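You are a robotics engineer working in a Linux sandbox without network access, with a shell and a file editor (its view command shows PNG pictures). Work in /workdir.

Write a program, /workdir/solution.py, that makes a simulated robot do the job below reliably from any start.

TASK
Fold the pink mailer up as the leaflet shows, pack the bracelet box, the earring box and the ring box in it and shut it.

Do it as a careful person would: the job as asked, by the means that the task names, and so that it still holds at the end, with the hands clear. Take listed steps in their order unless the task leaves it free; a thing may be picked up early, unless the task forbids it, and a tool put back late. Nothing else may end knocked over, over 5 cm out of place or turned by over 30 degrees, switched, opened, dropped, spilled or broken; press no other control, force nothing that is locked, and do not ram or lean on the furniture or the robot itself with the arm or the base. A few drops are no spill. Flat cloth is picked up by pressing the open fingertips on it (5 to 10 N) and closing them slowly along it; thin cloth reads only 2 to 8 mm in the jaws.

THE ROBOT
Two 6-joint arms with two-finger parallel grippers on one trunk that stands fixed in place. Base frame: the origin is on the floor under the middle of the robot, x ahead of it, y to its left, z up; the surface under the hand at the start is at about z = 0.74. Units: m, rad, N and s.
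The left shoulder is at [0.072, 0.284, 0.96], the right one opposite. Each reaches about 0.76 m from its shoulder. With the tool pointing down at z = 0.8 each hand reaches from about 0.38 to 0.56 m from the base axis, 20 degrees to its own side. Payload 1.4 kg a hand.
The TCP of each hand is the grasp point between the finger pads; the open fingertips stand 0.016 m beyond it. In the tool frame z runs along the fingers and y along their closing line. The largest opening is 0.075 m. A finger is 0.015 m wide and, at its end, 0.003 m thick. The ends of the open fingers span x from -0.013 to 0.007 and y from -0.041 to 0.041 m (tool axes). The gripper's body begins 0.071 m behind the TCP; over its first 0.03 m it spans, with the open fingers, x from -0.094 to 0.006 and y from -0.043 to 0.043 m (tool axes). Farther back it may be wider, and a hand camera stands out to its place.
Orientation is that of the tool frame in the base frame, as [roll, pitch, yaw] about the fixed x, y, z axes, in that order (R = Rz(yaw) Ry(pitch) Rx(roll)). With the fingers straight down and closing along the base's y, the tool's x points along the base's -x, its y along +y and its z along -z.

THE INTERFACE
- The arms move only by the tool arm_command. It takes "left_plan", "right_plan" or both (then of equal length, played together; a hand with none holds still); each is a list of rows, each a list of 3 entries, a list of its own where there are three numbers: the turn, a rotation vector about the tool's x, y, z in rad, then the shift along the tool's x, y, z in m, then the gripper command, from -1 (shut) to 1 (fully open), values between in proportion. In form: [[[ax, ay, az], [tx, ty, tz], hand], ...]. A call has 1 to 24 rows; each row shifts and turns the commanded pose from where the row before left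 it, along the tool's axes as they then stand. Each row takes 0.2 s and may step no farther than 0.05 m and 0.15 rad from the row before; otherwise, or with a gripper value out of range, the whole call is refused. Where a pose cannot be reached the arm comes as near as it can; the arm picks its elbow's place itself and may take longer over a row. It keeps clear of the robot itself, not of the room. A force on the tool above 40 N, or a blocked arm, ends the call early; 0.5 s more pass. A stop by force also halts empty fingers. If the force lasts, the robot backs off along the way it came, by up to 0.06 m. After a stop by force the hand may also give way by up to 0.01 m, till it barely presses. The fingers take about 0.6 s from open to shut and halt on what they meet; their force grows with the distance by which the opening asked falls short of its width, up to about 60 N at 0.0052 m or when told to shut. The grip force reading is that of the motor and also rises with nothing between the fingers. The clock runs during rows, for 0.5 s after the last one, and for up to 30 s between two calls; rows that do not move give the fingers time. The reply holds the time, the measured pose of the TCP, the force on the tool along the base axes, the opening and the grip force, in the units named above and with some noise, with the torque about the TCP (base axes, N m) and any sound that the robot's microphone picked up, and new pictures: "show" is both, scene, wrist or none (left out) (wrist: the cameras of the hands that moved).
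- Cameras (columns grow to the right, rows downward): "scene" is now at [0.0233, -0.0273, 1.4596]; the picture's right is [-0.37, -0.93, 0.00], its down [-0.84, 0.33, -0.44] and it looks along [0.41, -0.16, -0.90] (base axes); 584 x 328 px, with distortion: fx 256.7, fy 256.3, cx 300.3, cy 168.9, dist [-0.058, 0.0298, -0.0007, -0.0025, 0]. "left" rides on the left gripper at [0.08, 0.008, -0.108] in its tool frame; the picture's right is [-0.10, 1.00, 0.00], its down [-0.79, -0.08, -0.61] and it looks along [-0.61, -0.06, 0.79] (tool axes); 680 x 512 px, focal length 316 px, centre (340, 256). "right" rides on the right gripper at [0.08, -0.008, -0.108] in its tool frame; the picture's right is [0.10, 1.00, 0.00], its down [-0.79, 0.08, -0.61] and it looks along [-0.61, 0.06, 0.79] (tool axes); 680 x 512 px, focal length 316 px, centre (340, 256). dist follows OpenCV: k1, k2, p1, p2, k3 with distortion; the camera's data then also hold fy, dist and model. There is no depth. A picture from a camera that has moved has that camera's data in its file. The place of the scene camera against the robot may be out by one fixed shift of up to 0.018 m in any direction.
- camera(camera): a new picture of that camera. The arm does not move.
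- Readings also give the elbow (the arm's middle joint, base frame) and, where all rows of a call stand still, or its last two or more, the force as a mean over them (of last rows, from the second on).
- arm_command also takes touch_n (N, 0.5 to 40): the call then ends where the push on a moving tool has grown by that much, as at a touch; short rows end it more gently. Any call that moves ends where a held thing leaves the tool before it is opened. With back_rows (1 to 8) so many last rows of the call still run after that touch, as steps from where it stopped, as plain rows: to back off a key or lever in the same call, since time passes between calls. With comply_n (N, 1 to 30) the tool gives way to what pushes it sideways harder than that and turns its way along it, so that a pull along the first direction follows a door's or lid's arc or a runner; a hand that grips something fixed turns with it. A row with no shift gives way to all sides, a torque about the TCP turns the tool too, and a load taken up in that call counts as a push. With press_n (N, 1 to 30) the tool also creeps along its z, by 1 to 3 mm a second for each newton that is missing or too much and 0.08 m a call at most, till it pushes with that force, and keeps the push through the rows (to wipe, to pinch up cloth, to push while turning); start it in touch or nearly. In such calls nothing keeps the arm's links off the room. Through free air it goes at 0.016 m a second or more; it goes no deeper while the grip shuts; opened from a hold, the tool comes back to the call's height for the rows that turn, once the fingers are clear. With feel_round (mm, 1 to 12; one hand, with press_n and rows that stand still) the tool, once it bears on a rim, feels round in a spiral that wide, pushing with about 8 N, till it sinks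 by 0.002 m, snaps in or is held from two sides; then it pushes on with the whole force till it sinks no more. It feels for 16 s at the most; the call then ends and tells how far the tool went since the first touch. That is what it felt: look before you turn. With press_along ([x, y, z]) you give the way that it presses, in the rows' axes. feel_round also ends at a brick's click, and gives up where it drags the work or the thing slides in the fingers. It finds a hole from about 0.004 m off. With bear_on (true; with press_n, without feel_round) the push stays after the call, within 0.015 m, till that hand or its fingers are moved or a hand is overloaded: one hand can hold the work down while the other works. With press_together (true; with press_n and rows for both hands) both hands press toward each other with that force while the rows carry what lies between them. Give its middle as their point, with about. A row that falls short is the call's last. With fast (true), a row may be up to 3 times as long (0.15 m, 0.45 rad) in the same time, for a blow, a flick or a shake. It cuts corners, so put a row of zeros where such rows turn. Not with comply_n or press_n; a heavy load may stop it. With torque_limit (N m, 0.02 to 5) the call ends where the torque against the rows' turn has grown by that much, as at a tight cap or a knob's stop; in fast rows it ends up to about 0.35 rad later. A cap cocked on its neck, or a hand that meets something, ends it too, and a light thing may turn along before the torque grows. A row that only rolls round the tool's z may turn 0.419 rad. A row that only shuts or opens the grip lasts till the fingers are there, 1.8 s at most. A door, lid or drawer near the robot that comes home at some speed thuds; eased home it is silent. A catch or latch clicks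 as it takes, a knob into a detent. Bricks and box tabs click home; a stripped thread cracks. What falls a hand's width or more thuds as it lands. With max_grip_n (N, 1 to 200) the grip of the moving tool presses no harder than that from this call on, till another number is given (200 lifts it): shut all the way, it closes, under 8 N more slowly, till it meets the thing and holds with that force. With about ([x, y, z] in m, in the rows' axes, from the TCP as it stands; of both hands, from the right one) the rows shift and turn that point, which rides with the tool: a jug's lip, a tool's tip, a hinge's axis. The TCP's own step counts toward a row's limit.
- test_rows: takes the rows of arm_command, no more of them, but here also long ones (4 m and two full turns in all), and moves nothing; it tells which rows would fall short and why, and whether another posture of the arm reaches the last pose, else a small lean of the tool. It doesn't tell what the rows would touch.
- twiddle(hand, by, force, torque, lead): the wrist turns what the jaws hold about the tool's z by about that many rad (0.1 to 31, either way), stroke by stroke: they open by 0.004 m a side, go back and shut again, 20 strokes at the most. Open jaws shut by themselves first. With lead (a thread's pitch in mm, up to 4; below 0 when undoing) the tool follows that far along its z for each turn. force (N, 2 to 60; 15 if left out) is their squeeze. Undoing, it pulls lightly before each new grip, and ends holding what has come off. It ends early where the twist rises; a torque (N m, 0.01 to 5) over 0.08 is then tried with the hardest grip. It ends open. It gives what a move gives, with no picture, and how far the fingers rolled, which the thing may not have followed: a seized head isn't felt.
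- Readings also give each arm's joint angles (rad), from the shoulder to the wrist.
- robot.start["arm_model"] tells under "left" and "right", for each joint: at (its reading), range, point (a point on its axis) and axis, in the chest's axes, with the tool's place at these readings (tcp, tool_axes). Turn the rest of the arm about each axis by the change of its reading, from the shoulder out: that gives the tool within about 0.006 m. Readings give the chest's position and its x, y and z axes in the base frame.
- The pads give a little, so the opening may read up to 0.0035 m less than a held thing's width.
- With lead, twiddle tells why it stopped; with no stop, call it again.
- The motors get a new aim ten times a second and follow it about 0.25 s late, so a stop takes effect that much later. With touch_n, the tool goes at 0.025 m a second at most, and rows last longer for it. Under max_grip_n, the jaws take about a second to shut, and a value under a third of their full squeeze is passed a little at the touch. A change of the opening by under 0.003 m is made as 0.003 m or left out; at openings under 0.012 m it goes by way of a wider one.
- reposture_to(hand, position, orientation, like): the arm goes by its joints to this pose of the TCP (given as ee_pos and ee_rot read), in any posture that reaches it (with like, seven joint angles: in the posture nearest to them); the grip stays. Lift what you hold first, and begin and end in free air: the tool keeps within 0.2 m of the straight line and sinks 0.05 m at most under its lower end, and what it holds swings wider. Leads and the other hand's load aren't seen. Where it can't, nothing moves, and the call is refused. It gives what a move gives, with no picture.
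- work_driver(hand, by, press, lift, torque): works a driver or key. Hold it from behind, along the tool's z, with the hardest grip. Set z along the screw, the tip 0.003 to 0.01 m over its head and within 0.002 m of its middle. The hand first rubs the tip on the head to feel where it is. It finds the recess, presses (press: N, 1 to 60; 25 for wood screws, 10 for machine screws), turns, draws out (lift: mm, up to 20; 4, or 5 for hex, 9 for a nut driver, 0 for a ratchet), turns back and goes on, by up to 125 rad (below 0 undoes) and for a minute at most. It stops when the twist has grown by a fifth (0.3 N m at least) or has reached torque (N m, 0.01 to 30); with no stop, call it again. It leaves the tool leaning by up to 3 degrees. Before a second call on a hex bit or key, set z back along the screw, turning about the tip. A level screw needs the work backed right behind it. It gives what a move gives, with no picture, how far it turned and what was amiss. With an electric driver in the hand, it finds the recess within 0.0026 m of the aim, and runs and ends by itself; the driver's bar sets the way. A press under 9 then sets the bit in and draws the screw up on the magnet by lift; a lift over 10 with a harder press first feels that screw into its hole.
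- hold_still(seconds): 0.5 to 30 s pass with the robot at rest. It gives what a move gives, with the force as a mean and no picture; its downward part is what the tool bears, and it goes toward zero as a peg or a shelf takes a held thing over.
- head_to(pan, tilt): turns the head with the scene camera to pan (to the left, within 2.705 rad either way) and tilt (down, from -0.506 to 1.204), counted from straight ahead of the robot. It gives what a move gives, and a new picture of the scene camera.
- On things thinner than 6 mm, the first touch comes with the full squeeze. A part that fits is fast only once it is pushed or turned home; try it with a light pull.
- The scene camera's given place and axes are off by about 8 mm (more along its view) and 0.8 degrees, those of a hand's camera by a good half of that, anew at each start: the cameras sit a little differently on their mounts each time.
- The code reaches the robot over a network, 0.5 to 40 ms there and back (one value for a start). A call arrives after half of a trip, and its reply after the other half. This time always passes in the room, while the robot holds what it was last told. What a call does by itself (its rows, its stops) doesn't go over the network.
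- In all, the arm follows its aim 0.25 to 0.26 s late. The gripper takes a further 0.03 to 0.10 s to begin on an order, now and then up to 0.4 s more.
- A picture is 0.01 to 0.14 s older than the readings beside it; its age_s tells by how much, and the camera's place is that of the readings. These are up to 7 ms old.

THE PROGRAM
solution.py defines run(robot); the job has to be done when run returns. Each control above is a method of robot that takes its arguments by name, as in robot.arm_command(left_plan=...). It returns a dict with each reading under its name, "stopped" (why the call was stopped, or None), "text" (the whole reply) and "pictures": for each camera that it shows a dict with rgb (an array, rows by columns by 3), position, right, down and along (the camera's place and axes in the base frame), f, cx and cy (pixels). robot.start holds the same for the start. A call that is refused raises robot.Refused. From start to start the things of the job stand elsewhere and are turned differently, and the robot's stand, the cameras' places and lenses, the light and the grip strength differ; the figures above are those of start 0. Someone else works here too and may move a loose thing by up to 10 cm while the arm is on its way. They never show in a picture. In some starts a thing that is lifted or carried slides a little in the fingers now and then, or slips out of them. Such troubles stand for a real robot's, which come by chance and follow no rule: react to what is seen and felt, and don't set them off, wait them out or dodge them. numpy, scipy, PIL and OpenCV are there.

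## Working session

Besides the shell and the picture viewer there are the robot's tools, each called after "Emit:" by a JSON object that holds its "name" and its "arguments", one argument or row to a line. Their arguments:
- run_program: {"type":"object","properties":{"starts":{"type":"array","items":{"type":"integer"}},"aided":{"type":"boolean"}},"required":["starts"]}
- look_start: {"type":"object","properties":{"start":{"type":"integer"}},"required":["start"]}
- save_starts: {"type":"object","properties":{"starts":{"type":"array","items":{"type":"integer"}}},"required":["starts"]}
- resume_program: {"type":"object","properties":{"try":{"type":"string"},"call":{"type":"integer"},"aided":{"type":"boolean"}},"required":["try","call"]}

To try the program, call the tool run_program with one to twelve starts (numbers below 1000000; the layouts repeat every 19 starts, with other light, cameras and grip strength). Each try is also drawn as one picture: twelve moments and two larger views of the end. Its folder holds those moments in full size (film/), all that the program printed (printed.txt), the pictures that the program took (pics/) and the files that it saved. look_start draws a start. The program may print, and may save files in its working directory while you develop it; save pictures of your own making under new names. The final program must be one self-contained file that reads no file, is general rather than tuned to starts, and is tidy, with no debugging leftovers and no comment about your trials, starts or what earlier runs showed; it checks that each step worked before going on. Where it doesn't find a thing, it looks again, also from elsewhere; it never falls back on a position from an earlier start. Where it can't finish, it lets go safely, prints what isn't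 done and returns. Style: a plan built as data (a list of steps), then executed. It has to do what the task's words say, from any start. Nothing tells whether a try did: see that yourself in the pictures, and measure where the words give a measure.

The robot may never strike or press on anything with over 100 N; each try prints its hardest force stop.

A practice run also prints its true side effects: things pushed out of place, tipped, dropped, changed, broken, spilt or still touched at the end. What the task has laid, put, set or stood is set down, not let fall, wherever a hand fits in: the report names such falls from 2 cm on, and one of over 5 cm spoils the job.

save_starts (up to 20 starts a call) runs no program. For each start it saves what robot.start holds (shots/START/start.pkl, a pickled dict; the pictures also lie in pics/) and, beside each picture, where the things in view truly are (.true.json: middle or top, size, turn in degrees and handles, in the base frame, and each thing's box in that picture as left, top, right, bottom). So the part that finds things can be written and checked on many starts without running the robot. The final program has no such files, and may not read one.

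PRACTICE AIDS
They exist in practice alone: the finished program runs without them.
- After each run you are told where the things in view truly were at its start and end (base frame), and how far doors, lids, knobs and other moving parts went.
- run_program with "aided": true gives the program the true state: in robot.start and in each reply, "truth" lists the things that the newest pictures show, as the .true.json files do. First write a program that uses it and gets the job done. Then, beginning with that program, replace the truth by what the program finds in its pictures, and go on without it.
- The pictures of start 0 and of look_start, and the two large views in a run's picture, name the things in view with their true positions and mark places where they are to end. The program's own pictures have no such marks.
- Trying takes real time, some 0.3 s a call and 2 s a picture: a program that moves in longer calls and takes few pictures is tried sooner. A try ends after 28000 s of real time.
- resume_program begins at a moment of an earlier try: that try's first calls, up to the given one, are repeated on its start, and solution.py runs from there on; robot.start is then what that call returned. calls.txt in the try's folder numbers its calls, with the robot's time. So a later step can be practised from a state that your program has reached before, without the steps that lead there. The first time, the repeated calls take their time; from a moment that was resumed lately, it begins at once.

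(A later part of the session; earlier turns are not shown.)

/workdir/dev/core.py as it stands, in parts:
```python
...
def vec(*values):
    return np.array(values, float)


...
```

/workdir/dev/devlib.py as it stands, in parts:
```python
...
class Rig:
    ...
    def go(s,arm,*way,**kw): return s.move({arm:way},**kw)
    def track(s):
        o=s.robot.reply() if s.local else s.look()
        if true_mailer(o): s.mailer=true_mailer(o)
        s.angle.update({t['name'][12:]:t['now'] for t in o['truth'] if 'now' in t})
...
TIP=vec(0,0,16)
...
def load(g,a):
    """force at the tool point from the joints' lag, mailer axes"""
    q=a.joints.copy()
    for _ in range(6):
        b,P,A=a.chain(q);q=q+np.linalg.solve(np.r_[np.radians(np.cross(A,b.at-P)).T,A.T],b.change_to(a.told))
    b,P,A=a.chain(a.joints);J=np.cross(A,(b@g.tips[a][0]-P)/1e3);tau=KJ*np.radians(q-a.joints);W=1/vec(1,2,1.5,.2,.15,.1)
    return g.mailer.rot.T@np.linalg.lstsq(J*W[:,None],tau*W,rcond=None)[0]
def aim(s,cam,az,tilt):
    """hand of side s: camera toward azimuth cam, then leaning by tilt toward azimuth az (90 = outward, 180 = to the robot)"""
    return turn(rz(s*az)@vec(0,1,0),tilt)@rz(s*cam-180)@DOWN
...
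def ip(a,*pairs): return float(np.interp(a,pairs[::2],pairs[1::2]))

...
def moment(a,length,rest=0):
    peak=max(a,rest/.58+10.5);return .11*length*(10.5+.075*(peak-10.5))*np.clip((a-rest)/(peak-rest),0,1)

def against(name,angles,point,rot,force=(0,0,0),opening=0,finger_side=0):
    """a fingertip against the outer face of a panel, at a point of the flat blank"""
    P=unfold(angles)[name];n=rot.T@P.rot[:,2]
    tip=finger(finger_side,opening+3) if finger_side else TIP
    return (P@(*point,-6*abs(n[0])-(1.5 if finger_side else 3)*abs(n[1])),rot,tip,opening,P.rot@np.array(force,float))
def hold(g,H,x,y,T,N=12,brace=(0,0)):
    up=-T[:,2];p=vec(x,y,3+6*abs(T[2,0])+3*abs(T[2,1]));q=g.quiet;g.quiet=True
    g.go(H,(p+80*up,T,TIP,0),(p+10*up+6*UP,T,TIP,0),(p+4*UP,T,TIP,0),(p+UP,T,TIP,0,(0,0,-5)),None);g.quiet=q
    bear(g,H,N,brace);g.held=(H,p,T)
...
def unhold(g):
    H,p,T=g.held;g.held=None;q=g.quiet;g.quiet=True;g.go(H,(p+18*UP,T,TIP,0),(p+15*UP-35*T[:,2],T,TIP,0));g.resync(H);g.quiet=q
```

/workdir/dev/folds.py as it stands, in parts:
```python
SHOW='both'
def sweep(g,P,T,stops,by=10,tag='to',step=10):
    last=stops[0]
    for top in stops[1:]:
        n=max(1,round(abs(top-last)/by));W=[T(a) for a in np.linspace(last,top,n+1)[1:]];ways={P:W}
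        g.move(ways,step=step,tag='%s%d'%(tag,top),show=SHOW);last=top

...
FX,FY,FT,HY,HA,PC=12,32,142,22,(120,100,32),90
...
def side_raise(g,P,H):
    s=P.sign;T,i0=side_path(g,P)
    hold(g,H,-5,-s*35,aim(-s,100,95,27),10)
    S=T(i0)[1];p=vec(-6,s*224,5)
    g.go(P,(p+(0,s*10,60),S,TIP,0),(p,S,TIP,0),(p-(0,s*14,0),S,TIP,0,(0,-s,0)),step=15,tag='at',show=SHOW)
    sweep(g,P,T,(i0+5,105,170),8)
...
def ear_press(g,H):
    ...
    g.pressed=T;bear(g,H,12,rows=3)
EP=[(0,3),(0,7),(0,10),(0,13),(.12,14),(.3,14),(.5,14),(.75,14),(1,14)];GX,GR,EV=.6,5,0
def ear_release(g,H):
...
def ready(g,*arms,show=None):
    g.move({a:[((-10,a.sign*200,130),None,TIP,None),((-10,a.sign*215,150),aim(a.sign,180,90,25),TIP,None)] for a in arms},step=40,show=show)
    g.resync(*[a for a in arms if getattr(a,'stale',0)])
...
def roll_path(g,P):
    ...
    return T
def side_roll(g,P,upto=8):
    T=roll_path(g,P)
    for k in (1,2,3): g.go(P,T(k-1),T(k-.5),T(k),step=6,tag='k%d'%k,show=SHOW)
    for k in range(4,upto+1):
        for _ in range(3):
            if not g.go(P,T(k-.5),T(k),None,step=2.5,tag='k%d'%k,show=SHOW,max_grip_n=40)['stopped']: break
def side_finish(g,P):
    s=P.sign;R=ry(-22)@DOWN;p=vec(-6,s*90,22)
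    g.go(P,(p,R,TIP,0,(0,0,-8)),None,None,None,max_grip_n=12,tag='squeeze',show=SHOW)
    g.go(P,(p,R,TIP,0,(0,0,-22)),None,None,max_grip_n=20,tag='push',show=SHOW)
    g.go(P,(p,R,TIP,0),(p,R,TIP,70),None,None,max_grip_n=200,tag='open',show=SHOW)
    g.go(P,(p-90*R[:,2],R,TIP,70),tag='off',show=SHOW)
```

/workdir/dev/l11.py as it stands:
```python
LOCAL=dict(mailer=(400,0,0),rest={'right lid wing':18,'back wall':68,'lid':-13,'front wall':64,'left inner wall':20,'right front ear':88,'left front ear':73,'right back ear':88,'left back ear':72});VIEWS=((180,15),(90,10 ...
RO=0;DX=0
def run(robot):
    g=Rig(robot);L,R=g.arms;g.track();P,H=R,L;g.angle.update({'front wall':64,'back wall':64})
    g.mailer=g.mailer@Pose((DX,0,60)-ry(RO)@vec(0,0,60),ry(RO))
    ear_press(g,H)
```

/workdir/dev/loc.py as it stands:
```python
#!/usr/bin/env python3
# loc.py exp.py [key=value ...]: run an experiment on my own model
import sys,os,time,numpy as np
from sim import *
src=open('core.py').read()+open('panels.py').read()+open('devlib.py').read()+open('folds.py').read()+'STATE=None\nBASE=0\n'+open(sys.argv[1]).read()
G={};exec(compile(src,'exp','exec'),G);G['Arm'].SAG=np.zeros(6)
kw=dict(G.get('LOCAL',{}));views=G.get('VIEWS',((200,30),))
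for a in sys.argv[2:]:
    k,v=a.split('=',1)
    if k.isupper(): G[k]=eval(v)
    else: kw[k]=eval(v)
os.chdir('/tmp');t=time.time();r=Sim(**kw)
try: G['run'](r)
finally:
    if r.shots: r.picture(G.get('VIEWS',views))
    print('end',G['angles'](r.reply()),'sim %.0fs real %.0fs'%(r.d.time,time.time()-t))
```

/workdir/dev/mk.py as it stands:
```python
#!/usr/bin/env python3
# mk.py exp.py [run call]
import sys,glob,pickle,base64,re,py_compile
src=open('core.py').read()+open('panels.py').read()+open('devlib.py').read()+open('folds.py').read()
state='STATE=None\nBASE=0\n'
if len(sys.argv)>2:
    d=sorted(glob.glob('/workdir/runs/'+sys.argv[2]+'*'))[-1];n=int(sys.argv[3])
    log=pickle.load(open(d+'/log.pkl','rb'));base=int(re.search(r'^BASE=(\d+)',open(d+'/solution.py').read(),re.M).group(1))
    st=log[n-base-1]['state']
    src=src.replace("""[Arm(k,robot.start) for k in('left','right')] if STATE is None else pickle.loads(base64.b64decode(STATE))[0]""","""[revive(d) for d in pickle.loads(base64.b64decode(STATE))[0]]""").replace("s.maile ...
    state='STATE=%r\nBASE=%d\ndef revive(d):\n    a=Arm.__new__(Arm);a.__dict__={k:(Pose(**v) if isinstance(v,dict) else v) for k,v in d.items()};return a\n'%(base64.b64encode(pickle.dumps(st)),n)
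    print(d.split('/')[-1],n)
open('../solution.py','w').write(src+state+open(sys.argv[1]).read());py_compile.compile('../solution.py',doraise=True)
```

View /tmp/a.png

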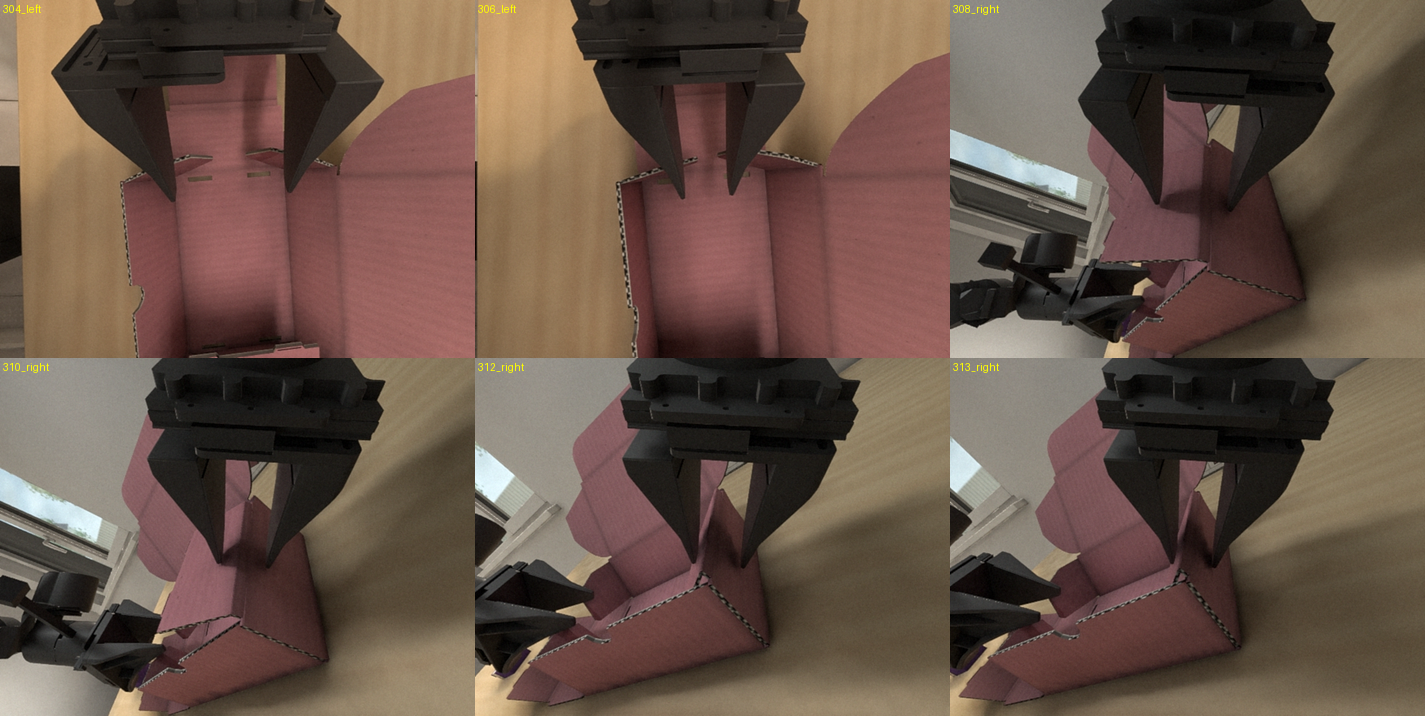

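```bash
cd /workdir/dev; python3 - <<'E'
import json,glob
T=json.load(open(sorted(glob.glob('/workdir/shots/13/pics/*scene*.true.json'))[0]))
T=T if isinstance(T,list) else T.get('things',T)
for t in T[:22]: print(json.dumps(t)[:420])
E
cat ../runs/044*/printed.txt | cut -c1-170 | head -60; ls /workdir
```

```text
{"name": "pink mailer", "centre": [0.421, 0.005, 0.741], "size": [0.186, 0.113, 0.003], "yaw": -97.0, "tilt": 0, "foot_top_z": [0.74, 0.743], "box": [284, 147, 338, 179]}
{"name": "bracelet box", "centre": [0.419, -0.299, 0.749], "size": [0.09, 0.045, 0.018], "yaw": 132.0, "tilt": 0, "foot_top_z": [0.74, 0.758], "box": [380, 155, 406, 176]}
{"name": "pink mailer inside", "top": [0.425, 0.005, 0.743], "size": [0.142, 0.086], "yaw": -97.0}
{"name": "earring box", "centre": [0.318, -0.262, 0.749], "size": [0.055, 0.04, 0.018], "yaw": -94.0, "tilt": 0, "foot_top_z": [0.74, 0.758], "box": [378, 182, 395, 196]}
{"name": "ring box", "centre": [0.395, 0.36, 0.75], "size": [0.04, 0.04, 0.02], "yaw": -80.0, "tilt": 0, "foot_top_z": [0.74, 0.76], "box": [210, 157, 223, 170]}
{"name": "pink mailer left front ear", "centre": [0.35, 0.129, 0.741], "handles": [[0.356, 0.148, 0.741]], "moves": "turns", "axis": [0.99, -0.12, 0.0], "pivot": [0.345, 0.105, 0.741], "now": -0.0, "shut_open": [90.0, 0.0], "box": [268, 170, 284, 186]}
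{"name": "pink mailer right wall top", "centre": [0.403, -0.152, 0.741], "moves": "turns", "axis": [-0.99, 0.12, 0.0], "pivot": [0.403, -0.148, 0.741], "now": 0.0, "shut_open": [90.0, 0.0], "box": [351, 155, 355, 181]}
{"name": "pink mailer right inner wall", "centre": [0.399, -0.185, 0.741], "handles": [[0.397, -0.207, 0.741]], "moves": "turns", "axis": [-0.99, 0.12, 0.0], "pivot": [0.403, -0.155, 0.741], "now": 0.0, "shut_open": [90.0, 0.0], "box": [353, 155, 371, 182]}
{"name": "pink mailer right outer wall", "centre": [0.407, -0.118, 0.741], "moves": "turns", "axis": [-0.99, 0.12, 0.0], "pivot": [0.411, -0.088, 0.741], "now": -0.0, "shut_open": [90.0, 0.0], "box": [334, 152, 354, 182]}
{"name": "pink mailer right front ear", "centre": [0.323, -0.099, 0.741], "handles": [[0.325, -0.119, 0.741]], "moves": "turns", "axis": [-0.99, 0.12, 0.0], "pivot": [0.324, -0.074, 0.741], "now": -0.0, "shut_open": [90.0, 0.0], "box": [332, 179, 348, 194]}
{"name": "pink mailer front wall", "centre": [0.335, 0.015, 0.741], "moves": "turns", "axis": [0.12, 0.99, 0.0], "pivot": [0.365, 0.012, 0.741], "now": 0.0, "shut_open": [90.0, 0.0], "box": [281, 171, 333, 194]}
{"name": "pink mailer left outer wall", "centre": [0.436, 0.128, 0.741], "moves": "turns", "axis": [0.99, -0.12, 0.0], "pivot": [0.432, 0.098, 0.741], "now": -0.0, "shut_open": [90.0, 0.0], "box": [268, 143, 289, 171]}
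{"name": "pink mailer left wall top", "centre": [0.44, 0.162, 0.741], "moves": "turns", "axis": [0.99, -0.12, 0.0], "pivot": [0.44, 0.158, 0.741], "now": 0.0, "shut_open": [90.0, 0.0], "box": [270, 144, 274, 160]}
{"name": "pink mailer right back ear", "centre": [0.493, -0.119, 0.741], "handles": [[0.487, -0.138, 0.741]], "moves": "turns", "axis": [-0.99, 0.12, 0.0], "pivot": [0.498, -0.094, 0.741], "now": 0.0, "shut_open": [90.0, 0.0], "box": [337, 139, 351, 154]}
{"name": "pink mailer left inner wall", "centre": [0.444, 0.195, 0.741], "handles": [[0.446, 0.217, 0.741]], "moves": "turns", "axis": [0.99, -0.12, 0.0], "pivot": [0.44, 0.165, 0.741], "now": 0.0, "shut_open": [90.0, 0.0], "box": [252, 143, 273, 166]}
{"name": "pink mailer left back ear", "centre": [0.52, 0.109, 0.741], "handles": [[0.518, 0.129, 0.741]], "moves": "turns", "axis": [0.99, -0.12, 0.0], "pivot": [0.519, 0.084, 0.741], "now": 0.0, "shut_open": [90.0, 0.0], "box": [278, 133, 290, 145]}
190 look Li=20 Ri=20 Rw=19 M408,-15,741 5 t0
192 hold l(-5,49,3) e(-5,4,-4) F(0,2,14) w0   
193 at r(85,-125,19) e(0,1,0) F(5,-2,-1) w0 Rbe=3 Ri=20 Rw=19 b=67 f=68 M408,-15,741 5 t0  
194 to45 r(34,-121,25) e(-3,4,1) F(5,-1,-3) w0 Rbe=46 Ri=20 Rw=19 b=90 f=68 M408,-15,741 5 t0  
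195 to90 r(17,-92,29) e(-4,5,1) F(4,-2,-3) w0 Rbe=93 Ri=20 b=72 f=68 M408,-15,741 5 t0  
196 to135 r(33,-60,28) e(4,4,6) F(-4,-2,3) w0 Rbe=134 Rw=19 b=66 f=68 M408,-15,741 5 t0  
197 to142 r(38,-58,26) e(5,2,5) F(-4,-1,3) w0 Rbe=141 Rw=19 b=65 f=68 M408,-15,741 5 t0  
198 back65 r(26,-114,26) e(0,0,1) F(-4,0,4) w0 Rbe=71 Ri=20 b=65 f=68 M408,-15,741 5 t0  
199 out r(26,-164,94) e(-1,0,-1) F(0,0,-3) w0 Rbe=71 Ri=20 Rw=19 b=65 f=68 M408,-15,741 5 t0  
203 look Li=20 Rbe=71 Ri=20 b=65 f=68 lid=-13 M408,-15,741 5 t0
205 hold l(-5,136,2) e(-5,4,-4) F(2,0,15) w0   
206 over r(-58,-114,33) e(0,0,1) F(-3,-1,2) w44 Li=20 Rbe=71 Ri=20 f=68 M408,-15,741 5 t0  
207 grip r(-58,-116,32) e(1,-1,0) F(1,1,1) w2 Li=20 Rbe=71 Rfe=17 Ri=20 f=72 M408,-15,741 5 t0  
208 turn r(-45,-64,34) e(2,4,1) F(4,3,0) w2 Li=20 Rbe=71 Rfe=144 b=65 f=79 M408,-15,741 5 t0  
209 back r(-40,-95,39) e(3,1,1) F(4,1,2) w2 Li=20 Rbe=71 Rfe=76 Ri=20 f=70 M408,-15,741 5 t0  
210 off r(-64,-94,93) e(-1,2,-2) F(1,-1,-2) w24 Li=20 Rbe=71 Rfe=73 Ri=20 f=68 M408,-15,741 5 t0  
214 look Li=20 Rbe=71 Rfe=73 Ri=20 Rw=19 M408,-15,742 5 t0
216 hold r(-6,-48,3) e(-6,-3,-4) F(-3,-3,15) w0   
217 at l(87,126,19) e(1,0,2) F(0,2,2) w0 Lbe=3 Li=20 Rbe=71 Rfe=73 b=65 f=68 M408,-15,741 5 t0  
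218 to45 l(35,122,25) e(-3,-3,0) F(5,2,-5) w0 Lbe=49 Li=20 Rbe=71 Rfe=73 b=81 f=68 M408,-15,741 5 t0  
219 to90 l(20,92,31) e(-2,-5,2) F(4,0,-4) w0 Lbe=92 Li=20 Rbe=71 Rfe=73 b=72 f=68 M408,-15,741 5 t0  
220 to135 l(34,61,28) e(4,-3,5) F(-3,2,3) w0 Lbe=133 Rbe=71 Rfe=73 b=66 f=68 M408,-15,741 5 t0  
221 to142 l(40,57,27) e(6,-3,5) F(-3,2,2) w0 Lbe=142 Rbe=71 Rfe=73 b=65 f=68 M408,-15,741 5 t0  
222 back65 l(29,114,27) e(1,0,0) F(-4,1,2) w0 Lbe=72 Li=20 Rbe=71 Rfe=73 b=65 f=68 M408,-15,741 5 t0  
223 out l(27,164,95) e(-1,1,-2) F(0,0,-3) w0 Lbe=72 Li=20 Rbe=71 Rfe=73 b=65 f=68 M408,-15,741 5 t0  
227 look Lbe=72 Li=20 Rbe=71 Rfe=73 Ri=20 Rw=19 b=65 f=68 lid=-13 M408,-15,741 5 t0
229 hold r(-6,-134,2) e(-6,-2,-4) F(-2,-2,13) w0   
230 over l(-58,115,33) e(1,1,0) F(-1,0,3) w44 Lbe=72 Li=20 Rbe=71 Rfe=73 Ri=20 f=68 M408,-15,741 5 t0  
231 grip l(-57,115,33) e(1,1,1) F(0,0,5) w2 Lbe=72 Lfe=17 Li=20 Rbe=71 Rfe=73 Ri=20 f=72 M408,-15,741 5 t0  
232 turn l(-45,64,35) e(3,-4,1) F(-1,0,1) w2 Lbe=72 Lfe=143 Li=20 Rbe=71 Rfe=73 Ri=20 b=65 f=79 M408,-15,742 5 t0  
233 back l(-39,95,40) e(4,-1,1) F(4,-3,1) w2 Lbe=72 Lfe=76 Li=20 Rbe=71 Rfe=73 Ri=20 f=70 M408,-15,741 5 t0  
234 off l(-64,95,94) e(0,-1,-1) F(0,0,-3) w24 Lbe=72 Lfe=73 Rbe=71 Rfe=73 Ri=20 Rw=19 f=68 M408,-15,741 5 t0  
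238 look Lbe=72 Lfe=73 Li=20 Rbe=71 Rfe=73 Ri=20 Rw=19 M408,-15,742 5 t0
__pycache__
dev
pics
runs
shots
solution.py
start0
```

```bash
cd /workdir/dev; cat ../runs/041*/printed.txt | cut -c1-150; cat e22.py; grep -n "range\|limit" ../runs/0[0-3]*/printed.txt | cut -c1-120 | head -5
```

```text
147 look Li=20 Ri=20 Rw=17 M332,-11,742 -10 t0
149 hold l(-96,44,5) e(-4,4,-2) F(-2,5,23) w0   
150 under r(183,-112,5) e(1,0,0) F(2,-2,0) w0   
151 in r(179,-75,37) e(0,0,1) F(2,-2,0) w0 Li=20 Rw=26 b=2 f=9 M332,-9,750 -9 t9  
152 A58 r(63,-65,204) e(2,0,-3) F(5,-2,-4) w0 Li=20 Rw=20 b=8 f=59 lid=3 M312,0,791 -5 t60  
    H [-1.5  4.2 -0.5] [-0.7  6.3 20.4]
153 A9 r(179,-74,36) e(1,1,0) F(-5,0,5) w0 Li=20 Rw=19 f=15 M338,-2,756 -4 t15  
    H [-1.3  4.1 -0.5] [-0.4  6.  18.7]
156 out r(182,-149,19) e(0,1,-1) F(-6,1,3) w0   
157 look Li=20 Rw=20 f=20 M345,-47,746 -11 t3
159 hold l(-15,19,4) e(-3,4,-4) F(-7,6,24) w0   
160 under r(181,-112,3) e(-1,0,-2) F(6,-3,-3) w0   
161 in r(183,-63,30) e(4,-1,-6) F(7,-2,-8) w0 Ro=2 Rw=27 b=14 f=20 lid=6 M355,-45,741 -6 t0  
162 to50 r(119,-61,65) e(0,1,1) F(8,0,-6) w0 Ro=2 Rw=19 b=60 f=20 lid=4 M355,-45,741 -6 t0  
    H [ 3.1  4.  -2.3] [-4.5  3.2 20.2]
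163 to90 r(56,-60,70) e(-8,2,-1) F(5,0,-4) w0 Rw=19 b=109 f=20 M355,-45,741 -6 t0  
    H [ 3.1  3.9 -2.3] [-4.6  4.4 19.7]
164 to134 r(24,-62,51) e(6,0,-2) F(11,-5,4) w0 Lbe=-12 Rbe=-12 Rw=19 b=141 f=20 lid=-35 M354,-45,741 -6 t0 the left forearm leant on something, up to 
    H [ 3.6  4.5 -2.6] [-7.9  4.4 23.6]
165 back60 r(100,-61,63) e(-1,1,1) F(-5,1,3) w0 Lbe=-8 Rbe=-8 Rw=19 b=138 f=20 lid=-32 M355,-45,741 -6 t0 the left forearm leant on something, up to 1
166 out r(112,-161,64) e(0,1,2) F(-3,4,3) w0  the left forearm leant on something, up to 10 N 
167  l(-31,34,34) e(-6,4,-17) F(3,-3,-3) w0  the left forearm leant on something, up to 10 N 
170 look Li=20 Ri=21 Rw=19 M355,-45,742 -6 t0
177 look Li=20 Ri=21 M399,-10,741 -1 t0
189 look Li=20 Ri=20 Rw=19 M408,-15,741 5 t0
LOCAL=dict(mailer=(330,0,-10),rest={'right lid wing':17,'right inner wall':18,'left inner wall':18});VIEWS=((250,15),)
def run(robot):
    g=Rig(robot);L,R=g.arms;g.track()
    front_crease(g,R,L);g.track();back_fold(g,R,L);g.quiet=True;ready(g,L,R);g.track()
    if g.angle.get('back wall',68)<40 and g.local: return
    grasp_side(g,L);carry(g,on_table(400,0,0));release_side(g);ready(g,L);g.track()
    front_fold(g,R,L);unhold(g);ready(g,L,R);g.angle.update({'front wall':67,'back wall':68});g.track()
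../runs/004_start13/printed.txt:38:       stopped in row 1 (right hand): the force on the tool passed its limit at 40 N 
../runs/021_start13/printed.txt:10:34 in r(112,-106,-1) e(10,-34,-12) F(-2,1,1) w0 Rw=26 M346,21,741 7 t0 stopped in row
../runs/026_start13/printed.txt:3:46 in r(117,-95,8) e(13,-25,-4) F(-1,1,0) w0 Rbe=3 Rw=19 b=24 M336,8,741 -10 t0 stoppe
../runs/026_start13/printed.txt:14:57 press180 r(-3,-84,1) e(-13,-14,-1) F(1,-1,4) w0 Rbe=3 Rw=16 b=69 lid=-2 M283,30,74
../runs/028_start13/printed.txt:6:34 to50 r(146,-76,44) e(38,-8,-6) F(-3,0,2) w0 Rw=32 b=26 f=2 lid=4 M341,6,744 -8 t2 s
```

```bash
cd /workdir/dev; cat > e27.py <<'E'
LOCAL=dict(mailer=(400,0,0),rest={'right lid wing':18,'back wall':68,'lid':-13,'front wall':68,'right inner wall':20,'left inner wall':20});VIEWS=((250,15),)
def run(robot):
    g=Rig(robot);L,R=g.arms;g.track();P,H=R,L;s=P.sign;Y=s*32
    hold(g,H,FX,-s*HY,aim(-s,*HA),17)
    def T(a,f=1):
        F=f*moment(a,180,68)/48;R=aim(s,PC,135,40)
        p,_,_,_,n=against('front wall',{'front wall':a},(-56.6-48,Y),R,(0,0,F))
        return (p,R,TIP,0,n+vec(ip(a,100,1.5,125,-2,160,0),0,ip(a,110,0,125,-3))*f)
    p,S=T(55,0)[:2]
    g.go(P,(p+(-12,0,90),S,TIP,0),(p+(-5,0,0),S,TIP,0),tag='at')
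    sweep(g,P,T,(60,130),8);unhold(g);ready(g,H)
    sweep(g,P,T,(130,150,165,180),5);sweep(g,P,lambda a:T(a,0),(180,120,70),15,'back',20)
    g.go(P,(T(65)[0]+(-15,s*30,60),None,TIP,0),tag='out',show=SHOW);g.track()
E
./loc.py e27.py | ./flt; ./mk.py e27.py 041 189
```

```text
2 hold l(10,25,7) e(-2,3,-1) F(0,3,17) Li=20 Ri=20 Rw=18 b=63 f=68 lid=-13 M400,-0,740 -0 t0 
3 at r(-94,-31,38) e(0,1,1) F(-2,0,3) Li=20 Ri=20 Rw=18 b=61 f=68 lid=-13 M400,-0,740 -0 t0 
4 to130 r(-30,-33,41) e(-1,-1,-1) F(-6,-1,8) Li=20 Ri=20 Rw=18 b=60 f=129 lid=-13 M401,-1,740 0 t0 Rm0~fw:6
7 l(-10,214,150) e(0,-1,0) F(-5,-1,0) Li=20 Ri=20 Rw=18 b=60 f=127 lid=-13 M403,-1,740 0 t0 Rm0~fw:6
8 to150 r(-21,-34,30) e(-4,-2,1) F(-13,-5,22) Lfe=-7 Li=20 Rfe=-7 Ri=20 Rw=18 b=60 f=144 lid=-13 M403,-1,740 0 t0 Rm0~fw:22 base~lfe:79 base~rfe:79 lfe~low:14 rfe~row:14
9 to165 r(-15,-33,19) e(-3,-1,0) F(-8,-3,20) Lfe=-84 Li=20 Rfe=-84 Ri=20 Rw=18 b=59 f=162 lid=-12 M404,-1,740 0 t0 Rm0~fw:37 Rp0~fw:20 base~lfe:251 base~rfe:251 lfe~low:15 rfe~row:15
10 to180 r(-12,-32,15) e(-4,0,8) F(-20,-11,45) Lfe=-90 Li=20 Rfe=-90 Ri=20 Rw=18 b=59 f=168 lid=-12 M404,-1,740 0 t0 Rp0~fw:63 base~lfe:166 base~rfe:166
11 back120 r(-36,-30,46) e(1,2,1) F(2,2,-1) Li=20 Ri=20 Rw=18 b=59 f=111 lid=-11 M409,0,740 0 t0 Rm0~fw:7 Rp0~fw:62 base~lfe:165 base~rfe:165
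12 back70 r(-77,-32,44) e(0,0,-1) F(2,2,-3) Li=20 Ri=20 Rw=18 b=59 f=87 lid=-11 M411,-0,740 1 t0 Rm0~fw:2
13 out r(-96,-61,103) e(0,1,0) F(1,4,-2) Li=20 Ri=20 Rw=18 b=59 f=87 lid=-11 M411,-0,740 1 t0 
end Li=20 Ri=20 Rw=18 b=59 f=87 lid=-11 M411,-0,740 1 t0 sim 25s real 4s
041_start13 189
```

```bash
cd /workdir/dev; for gr in 2.5 4; do for a in "RO=3 DX=0" "RO=-3 DX=0" "RO=0 DX=-5" "RO=0 DX=6" "RO=2 DX=-4" "RO=-2 DX=-4"; do echo -n "$gr $a: "; ./loc.py l11.py GR=$gr $a | tail -1 | sed 's/L.e=[0-9]* //g; s/R.*Rw=1. //'; done; done
```

```text
2.5 RO=3 DX=0: end Li=20 b=89 f=89 lid=-12 M401,-1,740 0 t0 sim 13s real 2s
2.5 RO=-3 DX=0: end Li=20 b=84 f=90 lid=-10 M400,-0,740 -0 t0 sim 13s real 2s
2.5 RO=0 DX=-5: end Li=20 b=82 f=92 lid=-11 M400,-0,740 -0 t0 sim 13s real 2s
2.5 RO=0 DX=6: end Li=20 b=93 f=63 lid=-11 M401,-1,740 0 t0 sim 13s real 2s
2.5 RO=2 DX=-4: end Li=20 b=85 f=92 lid=-12 M400,-1,740 0 t0 sim 13s real 2s
2.5 RO=-2 DX=-4: end Li=20 b=79 f=91 lid=-10 M400,-1,740 -0 t0 sim 13s real 2s
4 RO=3 DX=0: end Li=20 b=88 f=91 lid=-12 M401,-1,740 0 t0 sim 13s real 2s
4 RO=-3 DX=0: end Li=20 b=85 f=88 lid=-10 M400,-0,740 -0 t0 sim 13s real 2s
4 RO=0 DX=-5: end Li=20 b=83 f=92 lid=-12 M401,-1,740 -0 t0 sim 14s real 2s
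4 RO=0 DX=6: end Li=20 b=88 f=81 lid=-10 M400,-1,740 0 t0 sim 13s real 2s
4 RO=2 DX=-4: end Li=20 b=85 f=92 lid=-12 M401,-1,740 -0 t0 sim 14s real 2s
4 RO=-2 DX=-4: end Li=20 b=82 f=92 lid=-11 M400,-0,740 0 t0 sim 13s real 2s
```

```bash
cd /workdir/dev; sed -i 's/GX,GR,EV=.6,5,0/GX,GR,EV=.6,3.5,0/' folds.py; python3 - <<'E'
s=open('folds.py').read()
old=s[s.index("def side_roll"):s.index("def side_finish")]
new='''def side_roll(g,P,upto=8):
    T=roll_path(g,P)
    for k in (1,2,3): g.go(P,T(k-1),T(k-.5),T(k),step=6,tag='k%d'%k,show=SHOW)
    for k in np.arange(4,upto+.1,.5):
        o=g.go(P,T(k),None,step=2.5,tag='k%.1f'%k,show=SHOW,max_grip_n=40)
        if o['stopped'] or P.force[2]>24: break
'''
open('folds.py','w').write(s.replace(old,new))
E
cat > e28.py <<'E'
LOCAL=dict(mailer=(400,0,0),rest={'right lid wing':18,'back wall':68,'lid':-13,'front wall':68,'right inner wall':20,'left inner wall':20,'right front ear':74,'left front ear':74,'right back ear':73,'left back ear':74});VIEWS=((180,5),)
def run(robot):
    global SHOW,EV
    g=Rig(robot);L,R=g.arms;g.angle={'back wall':66,'lid':-13,'front wall':68};g.track();P,H=R,L
    g.quiet=True;SHOW=None;side_raise(g,P,H);unhold(g);g.quiet=False;g.track();SHOW='both';EV=1;ear_press(g,H);side_roll(g,P)
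E
./loc.py e28.py | ./f2 200; ./mk.py e28.py 044 238
```

```text
10 over l(2,77,76) e(-1,-1,1) F(-1,0,1) w75 Rbe=90 Rfe=89 Ri=70 Ro=90 Rt=10 b=60 f=65 Rp0~riw:4 Rp1~riw:0 rbe~rwt:1 rfe~rwt:1
11 press 0.0 0.0 l(1,80,62) e(-2,3,-5) F(0,0,2) w75 Rbe=90 Rfe=89 Ri=70 Ro=90 Rt=10 b=60 f=65 Rp0~riw:3 rbe~rwt:1 
12 press 1.3 0.4 l(1,80,62) e(-3,5,-5) F(-5,2,8) w75 Rbe=90 Rfe=89 Ri=70 Ro=90 Rt=9 b=59 f=65 Rp0~riw:3 rbe~rwt:1 
13 press 2.3 -2.5 l(3,80,61) e(-2,6,-6) F(3,3,8) w75 Rbe=90 Rfe=90 Ri=70 Ro=90 Rt=9 b=58 f=65 Rp0~riw:3 rbe~rwt:1 rfe~rwt:1
14 press 2.4 0.5 l(3,80,61) e(-2,7,-6) F(-6,4,15) w75 Rbe=90 Rfe=89 Ri=70 Ro=90 Rt=9 b=58 f=65 Rp0~riw:3 rbe~rwt:1 rfe~rwt:1
15 press 2.4 -3.1 l(7,80,60) e(2,8,-6) F(4,3,13) w72 Rbe=90 Rfe=89 Ri=70 Ro=90 Rt=9 b=57 f=68 Rp0~riw:3 rbe~rwt:1 
16 press -0.2 -0.1 l(3,80,59) e(1,8,-6) F(-5,3,16) w62 Rbe=89 Rfe=89 Ri=70 Ro=90 Rt=9 b=65 f=69 Rp0~riw:3 rbe~rwt:1 
17 press -0.8 -3.4 l(5,80,57) e(5,8,-6) F(5,3,12) w51 Rbe=90 Rfe=90 Ri=70 Ro=90 Rt=9 b=69 f=76 Rp0~riw:3 rbe~rwt:3 
18 press -3.3 -0.9 l(2,81,53) e(5,8,-5) F(-3,3,16) w38 Rbe=90 Rfe=90 Ri=70 Ro=90 Rt=9 b=78 f=80 Rp0~riw:3 
19 press -4.3 -3.2 l(2,81,49) e(7,8,-5) F(4,3,13) w26 Rbe=90 Rfe=90 Ri=70 Ro=90 Rt=9 b=83 f=87 Rp0~riw:3 
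20 hold l(2,81,49) e(7,8,-5) F(3,3,14) w26 Rbe=90 Rfe=90 Ri=70 Ro=90 Rt=9 b=84 f=87 Rp0~riw:3 
21 k1 r(-5,-78,95) e(1,-1,1) F(-3,-5,4) w46 Rbe=90 Rfe=90 Ri=39 Ro=90 b=84 f=87 Rm0~row:6 Rp0~riw:3 
22 k2 r(-4,-88,83) e(2,0,2) F(0,-6,4) w29 Rbe=90 Rfe=90 Ri=39 Ro=90 b=84 f=87 Rm0~row:8 
23 k3 r(-5,-82,77) e(1,0,0) F(1,-4,2) w31 Rbe=90 Rfe=90 Ri=53 Ro=91 Rt=7 b=84 f=87 Rm0~row:5 Rp0~riw:7 
24 k4.0 r(-6,-76,71) e(0,1,-1) F(4,-4,6) w31 Rbe=90 Rfe=90 Ri=66 Ro=91 Rt=23 b=84 f=87 Rp0~riw:10 rbe~row:4 rfe~row:4
25 k4.5 r(-6,-73,68) e(0,2,-1) F(5,-2,6) w30 Rbe=90 Rfe=90 Ri=68 Ro=90 Rt=32 b=84 f=87 Rp0~riw:9 
26 k5.0 r(-7,-73,63) e(-1,2,-2) F(5,0,7) w29 Rbe=90 Rfe=90 Ri=71 Ro=90 Rt=42 b=84 f=88 Rm0~row:14 Rp0~riw:10 
27 k5.5 r(-7,-75,58) e(-1,0,-3) F(5,1,7) w26 Rbe=89 Rfe=89 Ri=82 Ro=89 Rt=48 b=84 f=88 lid=-9 M399,-0,740 -0 t0 Rm0~row:17 Rp0~riw:11 
28 k6.0 r(-8,-80,52) e(-2,-3,-5) F(4,2,8) w22 Rbe=89 Rfe=89 Ri=94 Ro=86 Rt=52 b=84 f=88 lid=-9 M399,-1,740 -0 t0 Rm0~row:15 Rp0~riw:11 rbe~riw:3 rfe~riw:1 
29 k6.5 r(-9,-78,47) e(-3,-3,-5) F(0,1,9) w22 Rbe=89 Rfe=89 Ri=98 Ro=87 Rt=54 b=84 f=88 lid=-9 M399,-1,740 -0 t0 Rm0~row:5 Rp0~riw:9 rbe~riw:3 rfe~riw:2 
30 k7.0 r(-10,-78,42) e(-4,-2,-4) F(-2,0,10) w21 Rbe=89 Rfe=89 Ri=105 Ro=88 Rt=53 b=85 f=88 lid=-9 M399,-1,740 -0 t0 Rm0~row:11 Rp0~riw:12 Rp1~riw:2 rbe~riw:7 rfe~riw:6 
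31 k7.5 r(-10,-78,35) e(-4,-2,-2) F(-3,-1,12) w20 Rbe=89 Rfe=89 Ri=109 Ro=89 Rt=55 b=85 f=88 lid=-9 M399,-1,740 -0 t0 Rm0~row:11 Rp0~riw:6 Rp1~riw:7 rbe~riw:5 rfe~riw:4 
32 k8.0 r(-9,-81,31) e(-3,-1,3) F(-6,-3,21) w17 Rbe=89 Rfe=89 Ri=110 Ro=89 Rt=59 b=85 f=88 lid=-9 M399,-1,740 -0 t0 Rm0~row:27 Rp0~riw:13 Rp1~riw:21 Rp2~riw:4 rbe~riw:10 rfe~riw:9 
end Rbe=89 Rfe=89 Ri=110 Ro=89 Rt=59 b=85 f=88 lid=-9 M399,-1,740 -0 t0 sim 54s real 11s
044_start13 238
```

Emit:
{"name": "resume_program", "arguments": {
  "try": "044_start13",
  "call": 238,
  "aided": true
}}

```text
start 13: the program ran to its end; ended at 493 s after 28 calls; force stops 0; side effects: order box right side is still touched; order box right inner is still touched; order box left front ear is still touched; order box left back ear is still touched; picture: runs/047_start13/film.png
truly, at the start (base frame, m): pink mailer middle [0.421, 0.005, 0.741], turned -97.0 degrees; bracelet box middle [0.419, -0.299, 0.749], turned 132.0 degrees; pink mailer inside top [0.425, 0.005, 0.743], turned -97.0 degrees; earring box middle [0.318, -0.262, 0.749], turned -94.0 degrees; ring box middle [0.395, 0.36, 0.75], turned -80.0 degrees; pink mailer left front ear middle [0.35, 0.129, 0.741], turned to -0.0 degrees (shut 90.0, open 0.0); pink mailer right wall top middle [0.403, -0.152, 0.741], turned to 0.0 degrees (shut 90.0, open 0.0); pink mailer right inner wall middle [0.399, -0.185, 0.741], turned to 0.0 degrees (shut 90.0, open 0.0); pink mailer right outer wall middle [0.407, -0.118, 0.741], turned to -0.0 degrees (shut 90.0, open 0.0); pink mailer right front ear middle [0.323, -0.099, 0.741], turned to -0.0 degrees (shut 90.0, open 0.0); pink mailer front wall middle [0.335, 0.015, 0.741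], turned to 0.0 degrees (shut 90.0, open 0.0); pink mailer left outer wall middle [0.436, 0.128, 0.741], turned to -0.0 degrees (shut 90.0, open 0.0); pink mailer left wall top middle [0.44, 0.162, 0.741], turned to 0.0 degrees (shut 90.0, open 0.0); pink mailer right back ear middle [0.493, -0.119, 0.741], turned to 0.0 degrees (shut 90.0, open 0.0); pink mailer left inner wall middle [0.444, 0.195, 0.741], turned to 0.0 degrees (shut 90.0, open 0.0); pink mailer left back ear middle [0.52, 0.109, 0.741], turned to 0.0 degrees (shut 90.0, open 0.0)
truly, at the end (base frame, m): pink mailer middle [0.407, -0.014, 0.741], turned -86.0 degrees; bracelet box middle [0.419, -0.298, 0.749], turned 132.0 degrees; pink mailer inside top [0.411, -0.014, 0.743], turned -86.0 degrees; earring box middle [0.319, -0.278, 0.749], turned -103.0 degrees; ring box middle [0.395, 0.36, 0.75], turned -80.0 degrees; pink mailer right wall top middle [0.413, -0.107, 0.806], turned to 10.3 degrees (shut 90.0, open 0.0); pink mailer right inner wall middle [0.412, -0.086, 0.787], turned to 126.6 degrees (shut 90.0, open 0.0); pink mailer right outer wall middle [0.413, -0.107, 0.772], turned to 90.3 degrees (shut 90.0, open 0.0); pink mailer left front ear middle [0.369, 0.078, 0.77], turned to 79.6 degrees (shut 90.0, open 0.0); pink mailer left back ear middle [0.44, 0.084, 0.776], turned to 77.0 degrees (shut 90.0, open 0.0); pink mailer left outer wall middle [0.399, 0.109, 0.742], turned to 0.9 degrees (shut 90.0, open 0.0); pink mailer left wall top middle [0.396, 0.143, 0.742], turned to 0.9 degrees (shut 90.0, open 0.0); pink mailer front wall middle [0.351, -0.018, 0.772], turned to 91.3 degrees (shut 90.0, open 0.0); pink mailer left lid wing middle [0.497, 0.096, 0.85], turned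 to 0.2 degrees (shut 90.0, open 0.0); pink mailer back wall middle [0.471, -0.01, 0.771], turned to 76.0 degrees (shut 90.0, open 0.0); pink mailer left inner wall middle [0.394, 0.174, 0.754], turned to 19.6 degrees (shut 90.0, open 0.0)
truly, parts that move: pink mailer left front ear turns from 90 (shut) to 0 (open) degrees: -0 at the start, -0 to 79.7 on the way, 79.6 at the end; pink mailer right wall top turns from 90 (shut) to 0 (open) degrees: 0 at the start, 0 to 13.3 on the way, 10.3 at the end; pink mailer right inner wall turns from 90 (shut) to 0 (open) degrees: 0 at the start, 0 to 126.6 on the way, 126.6 at the end; pink mailer right outer wall turns from 90 (shut) to 0 (open) degrees: -0 at the start, -0 to 90.4 on the way, 90.3 at the end; pink mailer right front ear turns from 90 (shut) to 0 (open) degrees: -0 at the start, -0 to 89.5 on the way, 89.5 at the end; pink mailer front wall turns from 90 (shut) to 0 (open) degrees: 0 at the start, 0 to 91.4 on the way, 91.3 at the end; pink mailer left outer wall turns from 90 (shut) to 0 (open) degrees: -0 at the start, -0 to 1.6 on the way, 0.9 at the end; pink mailer left wall top turns from 90 (shut) to 0 (open) degrees: 0 at the start, 0 to 1 on the way, 0.9 at the end
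239 look Lbe=72 Lfe=73 Li=20 Rbe=71 Rfe=73 Ri=20 Rw=19 M408,-15,742 5 t0
247 look Lbe=72 Lfe=73 Rbe=89 Rfe=89 Ri=67 Ro=89 Rt=13 b=64 f=64 M408,-15,741 5 t0
249 over l(0,79,76) e(0,1,1) F(1,0,3) w74 Lbe=72 Lfe=73 Rbe=89 Rfe=89 Ri=69 Ro=89 Rt=13 f=64 M408,-15,741 5 t0  
250 press 0.0 0.0 l(-4,80,62) e(-4,4,-5) F(0,0,4) w74 Lbe=72 Lfe=73 Li=20 Rbe=89 Rfe=89 Ri=69 Ro=89 Rt=13 f=64 M408,-15,741 5 t0  
251 press 1.8 0.2 l(-5,80,60) e(-6,5,-6) F(-2,0,9) w74 Lbe=73 Lfe=73 Li=20 Rbe=89 Rfe=89 Ri=69 Ro=89 Rt=12 f=64 M408,-15,741 5 t0  
252 press 3.5 -0.6 l(-6,79,60) e(-9,5,-7) F(1,4,12) w74 Lbe=73 Lfe=74 Li=20 Rbe=89 Rfe=89 Ri=69 Ro=88 Rt=12 f=64 M408,-15,741 5 t0  
253 press 5.4 -0.6 l(-7,78,59) e(-13,5,-8) F(-1,6,17) w74 Lbe=74 Lfe=75 Li=20 Rbe=89 Rfe=89 Ri=70 Ro=88 Rt=12 f=63 M408,-15,741 5 t0  
254 press 7.9 -0.4 l(-9,77,58) e(-17,4,-8) F(-4,3,17) w68 Lbe=77 Lfe=78 Li=20 Rbe=89 Rfe=89 Ri=70 Ro=88 Rt=12 f=64 M408,-15,741 5 t0  
255 press 11.2 -0.9 l(-8,76,57) e(-19,4,-7) F(-6,4,19) w58 Lbe=77 Lfe=79 Li=20 Rbe=89 Rfe=89 Ri=70 Ro=88 Rt=12 f=69 M408,-15,741 5 t0  
256 press 14.0 -1.1 l(-7,76,55) e(-21,3,-7) F(-2,4,18) w48 Lbe=77 Lfe=79 Rbe=89 Rfe=89 Ri=70 Ro=88 Rt=12 f=74 M408,-15,741 5 t0  
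257 press 16.0 -1.0 l(-5,76,52) e(-21,4,-6) F(-6,4,20) w36 Lbe=76 Lfe=78 Rbe=89 Rfe=89 Ri=71 Ro=88 Rt=12 f=82 M408,-15,741 5 t0  
258 press 16.9 -1.1 l(-2,77,47) e(-19,5,-7) F(0,4,17) w25 Lbe=75 Lfe=76 Rbe=89 Rfe=90 Ri=71 Ro=88 Rt=11 f=91 M408,-15,741 5 t0  
259 hold l(-2,77,47) e(-19,5,-7) F(-4,5,18) w25   
260 k1 r(-7,-75,91) e(-1,2,-3) F(-5,-1,3) w46 Lbe=75 Lfe=76 Rbe=90 Ri=42 Ro=90 Rt=2 Rw=19 f=91 M408,-15,742 5 t0  
261 k2 r(-7,-84,80) e(-1,4,-1) F(-1,-4,2) w29 Lbe=77 Lfe=80 Lo=2 Rbe=90 Ri=42 Ro=90 Rt=2 Rw=19 f=91 M407,-14,743 4 t1  
262 k3 r(-10,-78,74) e(-4,4,-3) F(3,-1,-1) w29 Lbe=77 Lfe=80 Rbe=90 Ri=61 Ro=90 Rt=8 Rw=19 f=91 M407,-14,741 4 t0  
263 k4.0 r(-16,-72,64) e(-10,5,-8) F(3,-1,3) w30 Lbe=77 Lfe=80 Rbe=90 Ri=93 Ro=90 Rt=13 b=76 f=91 M407,-14,741 4 t0  
264 k4.5 r(-20,-73,57) e(-14,3,-11) F(5,0,1) w30 Lbe=77 Lfe=80 Rfe=89 Ri=113 Ro=87 Rt=11 b=76 f=91 M407,-14,741 4 t0  
265 k5.0 r(-21,-73,54) e(-15,2,-11) F(5,0,4) w27 Lbe=77 Lfe=80 Rfe=90 Ri=122 Ro=89 Rt=7 b=76 f=91 M407,-14,741 4 t0  
266 k5.5 r(-21,-72,52) e(-15,3,-9) F(0,0,2) w25 Lbe=77 Lfe=80 Li=20 Ri=127 Ro=90 Rt=10 b=76 f=91 M407,-14,741 4 t0 stopped in row 3 (right hand): the held thing left the tool; the commanded pose is now the measured one
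```

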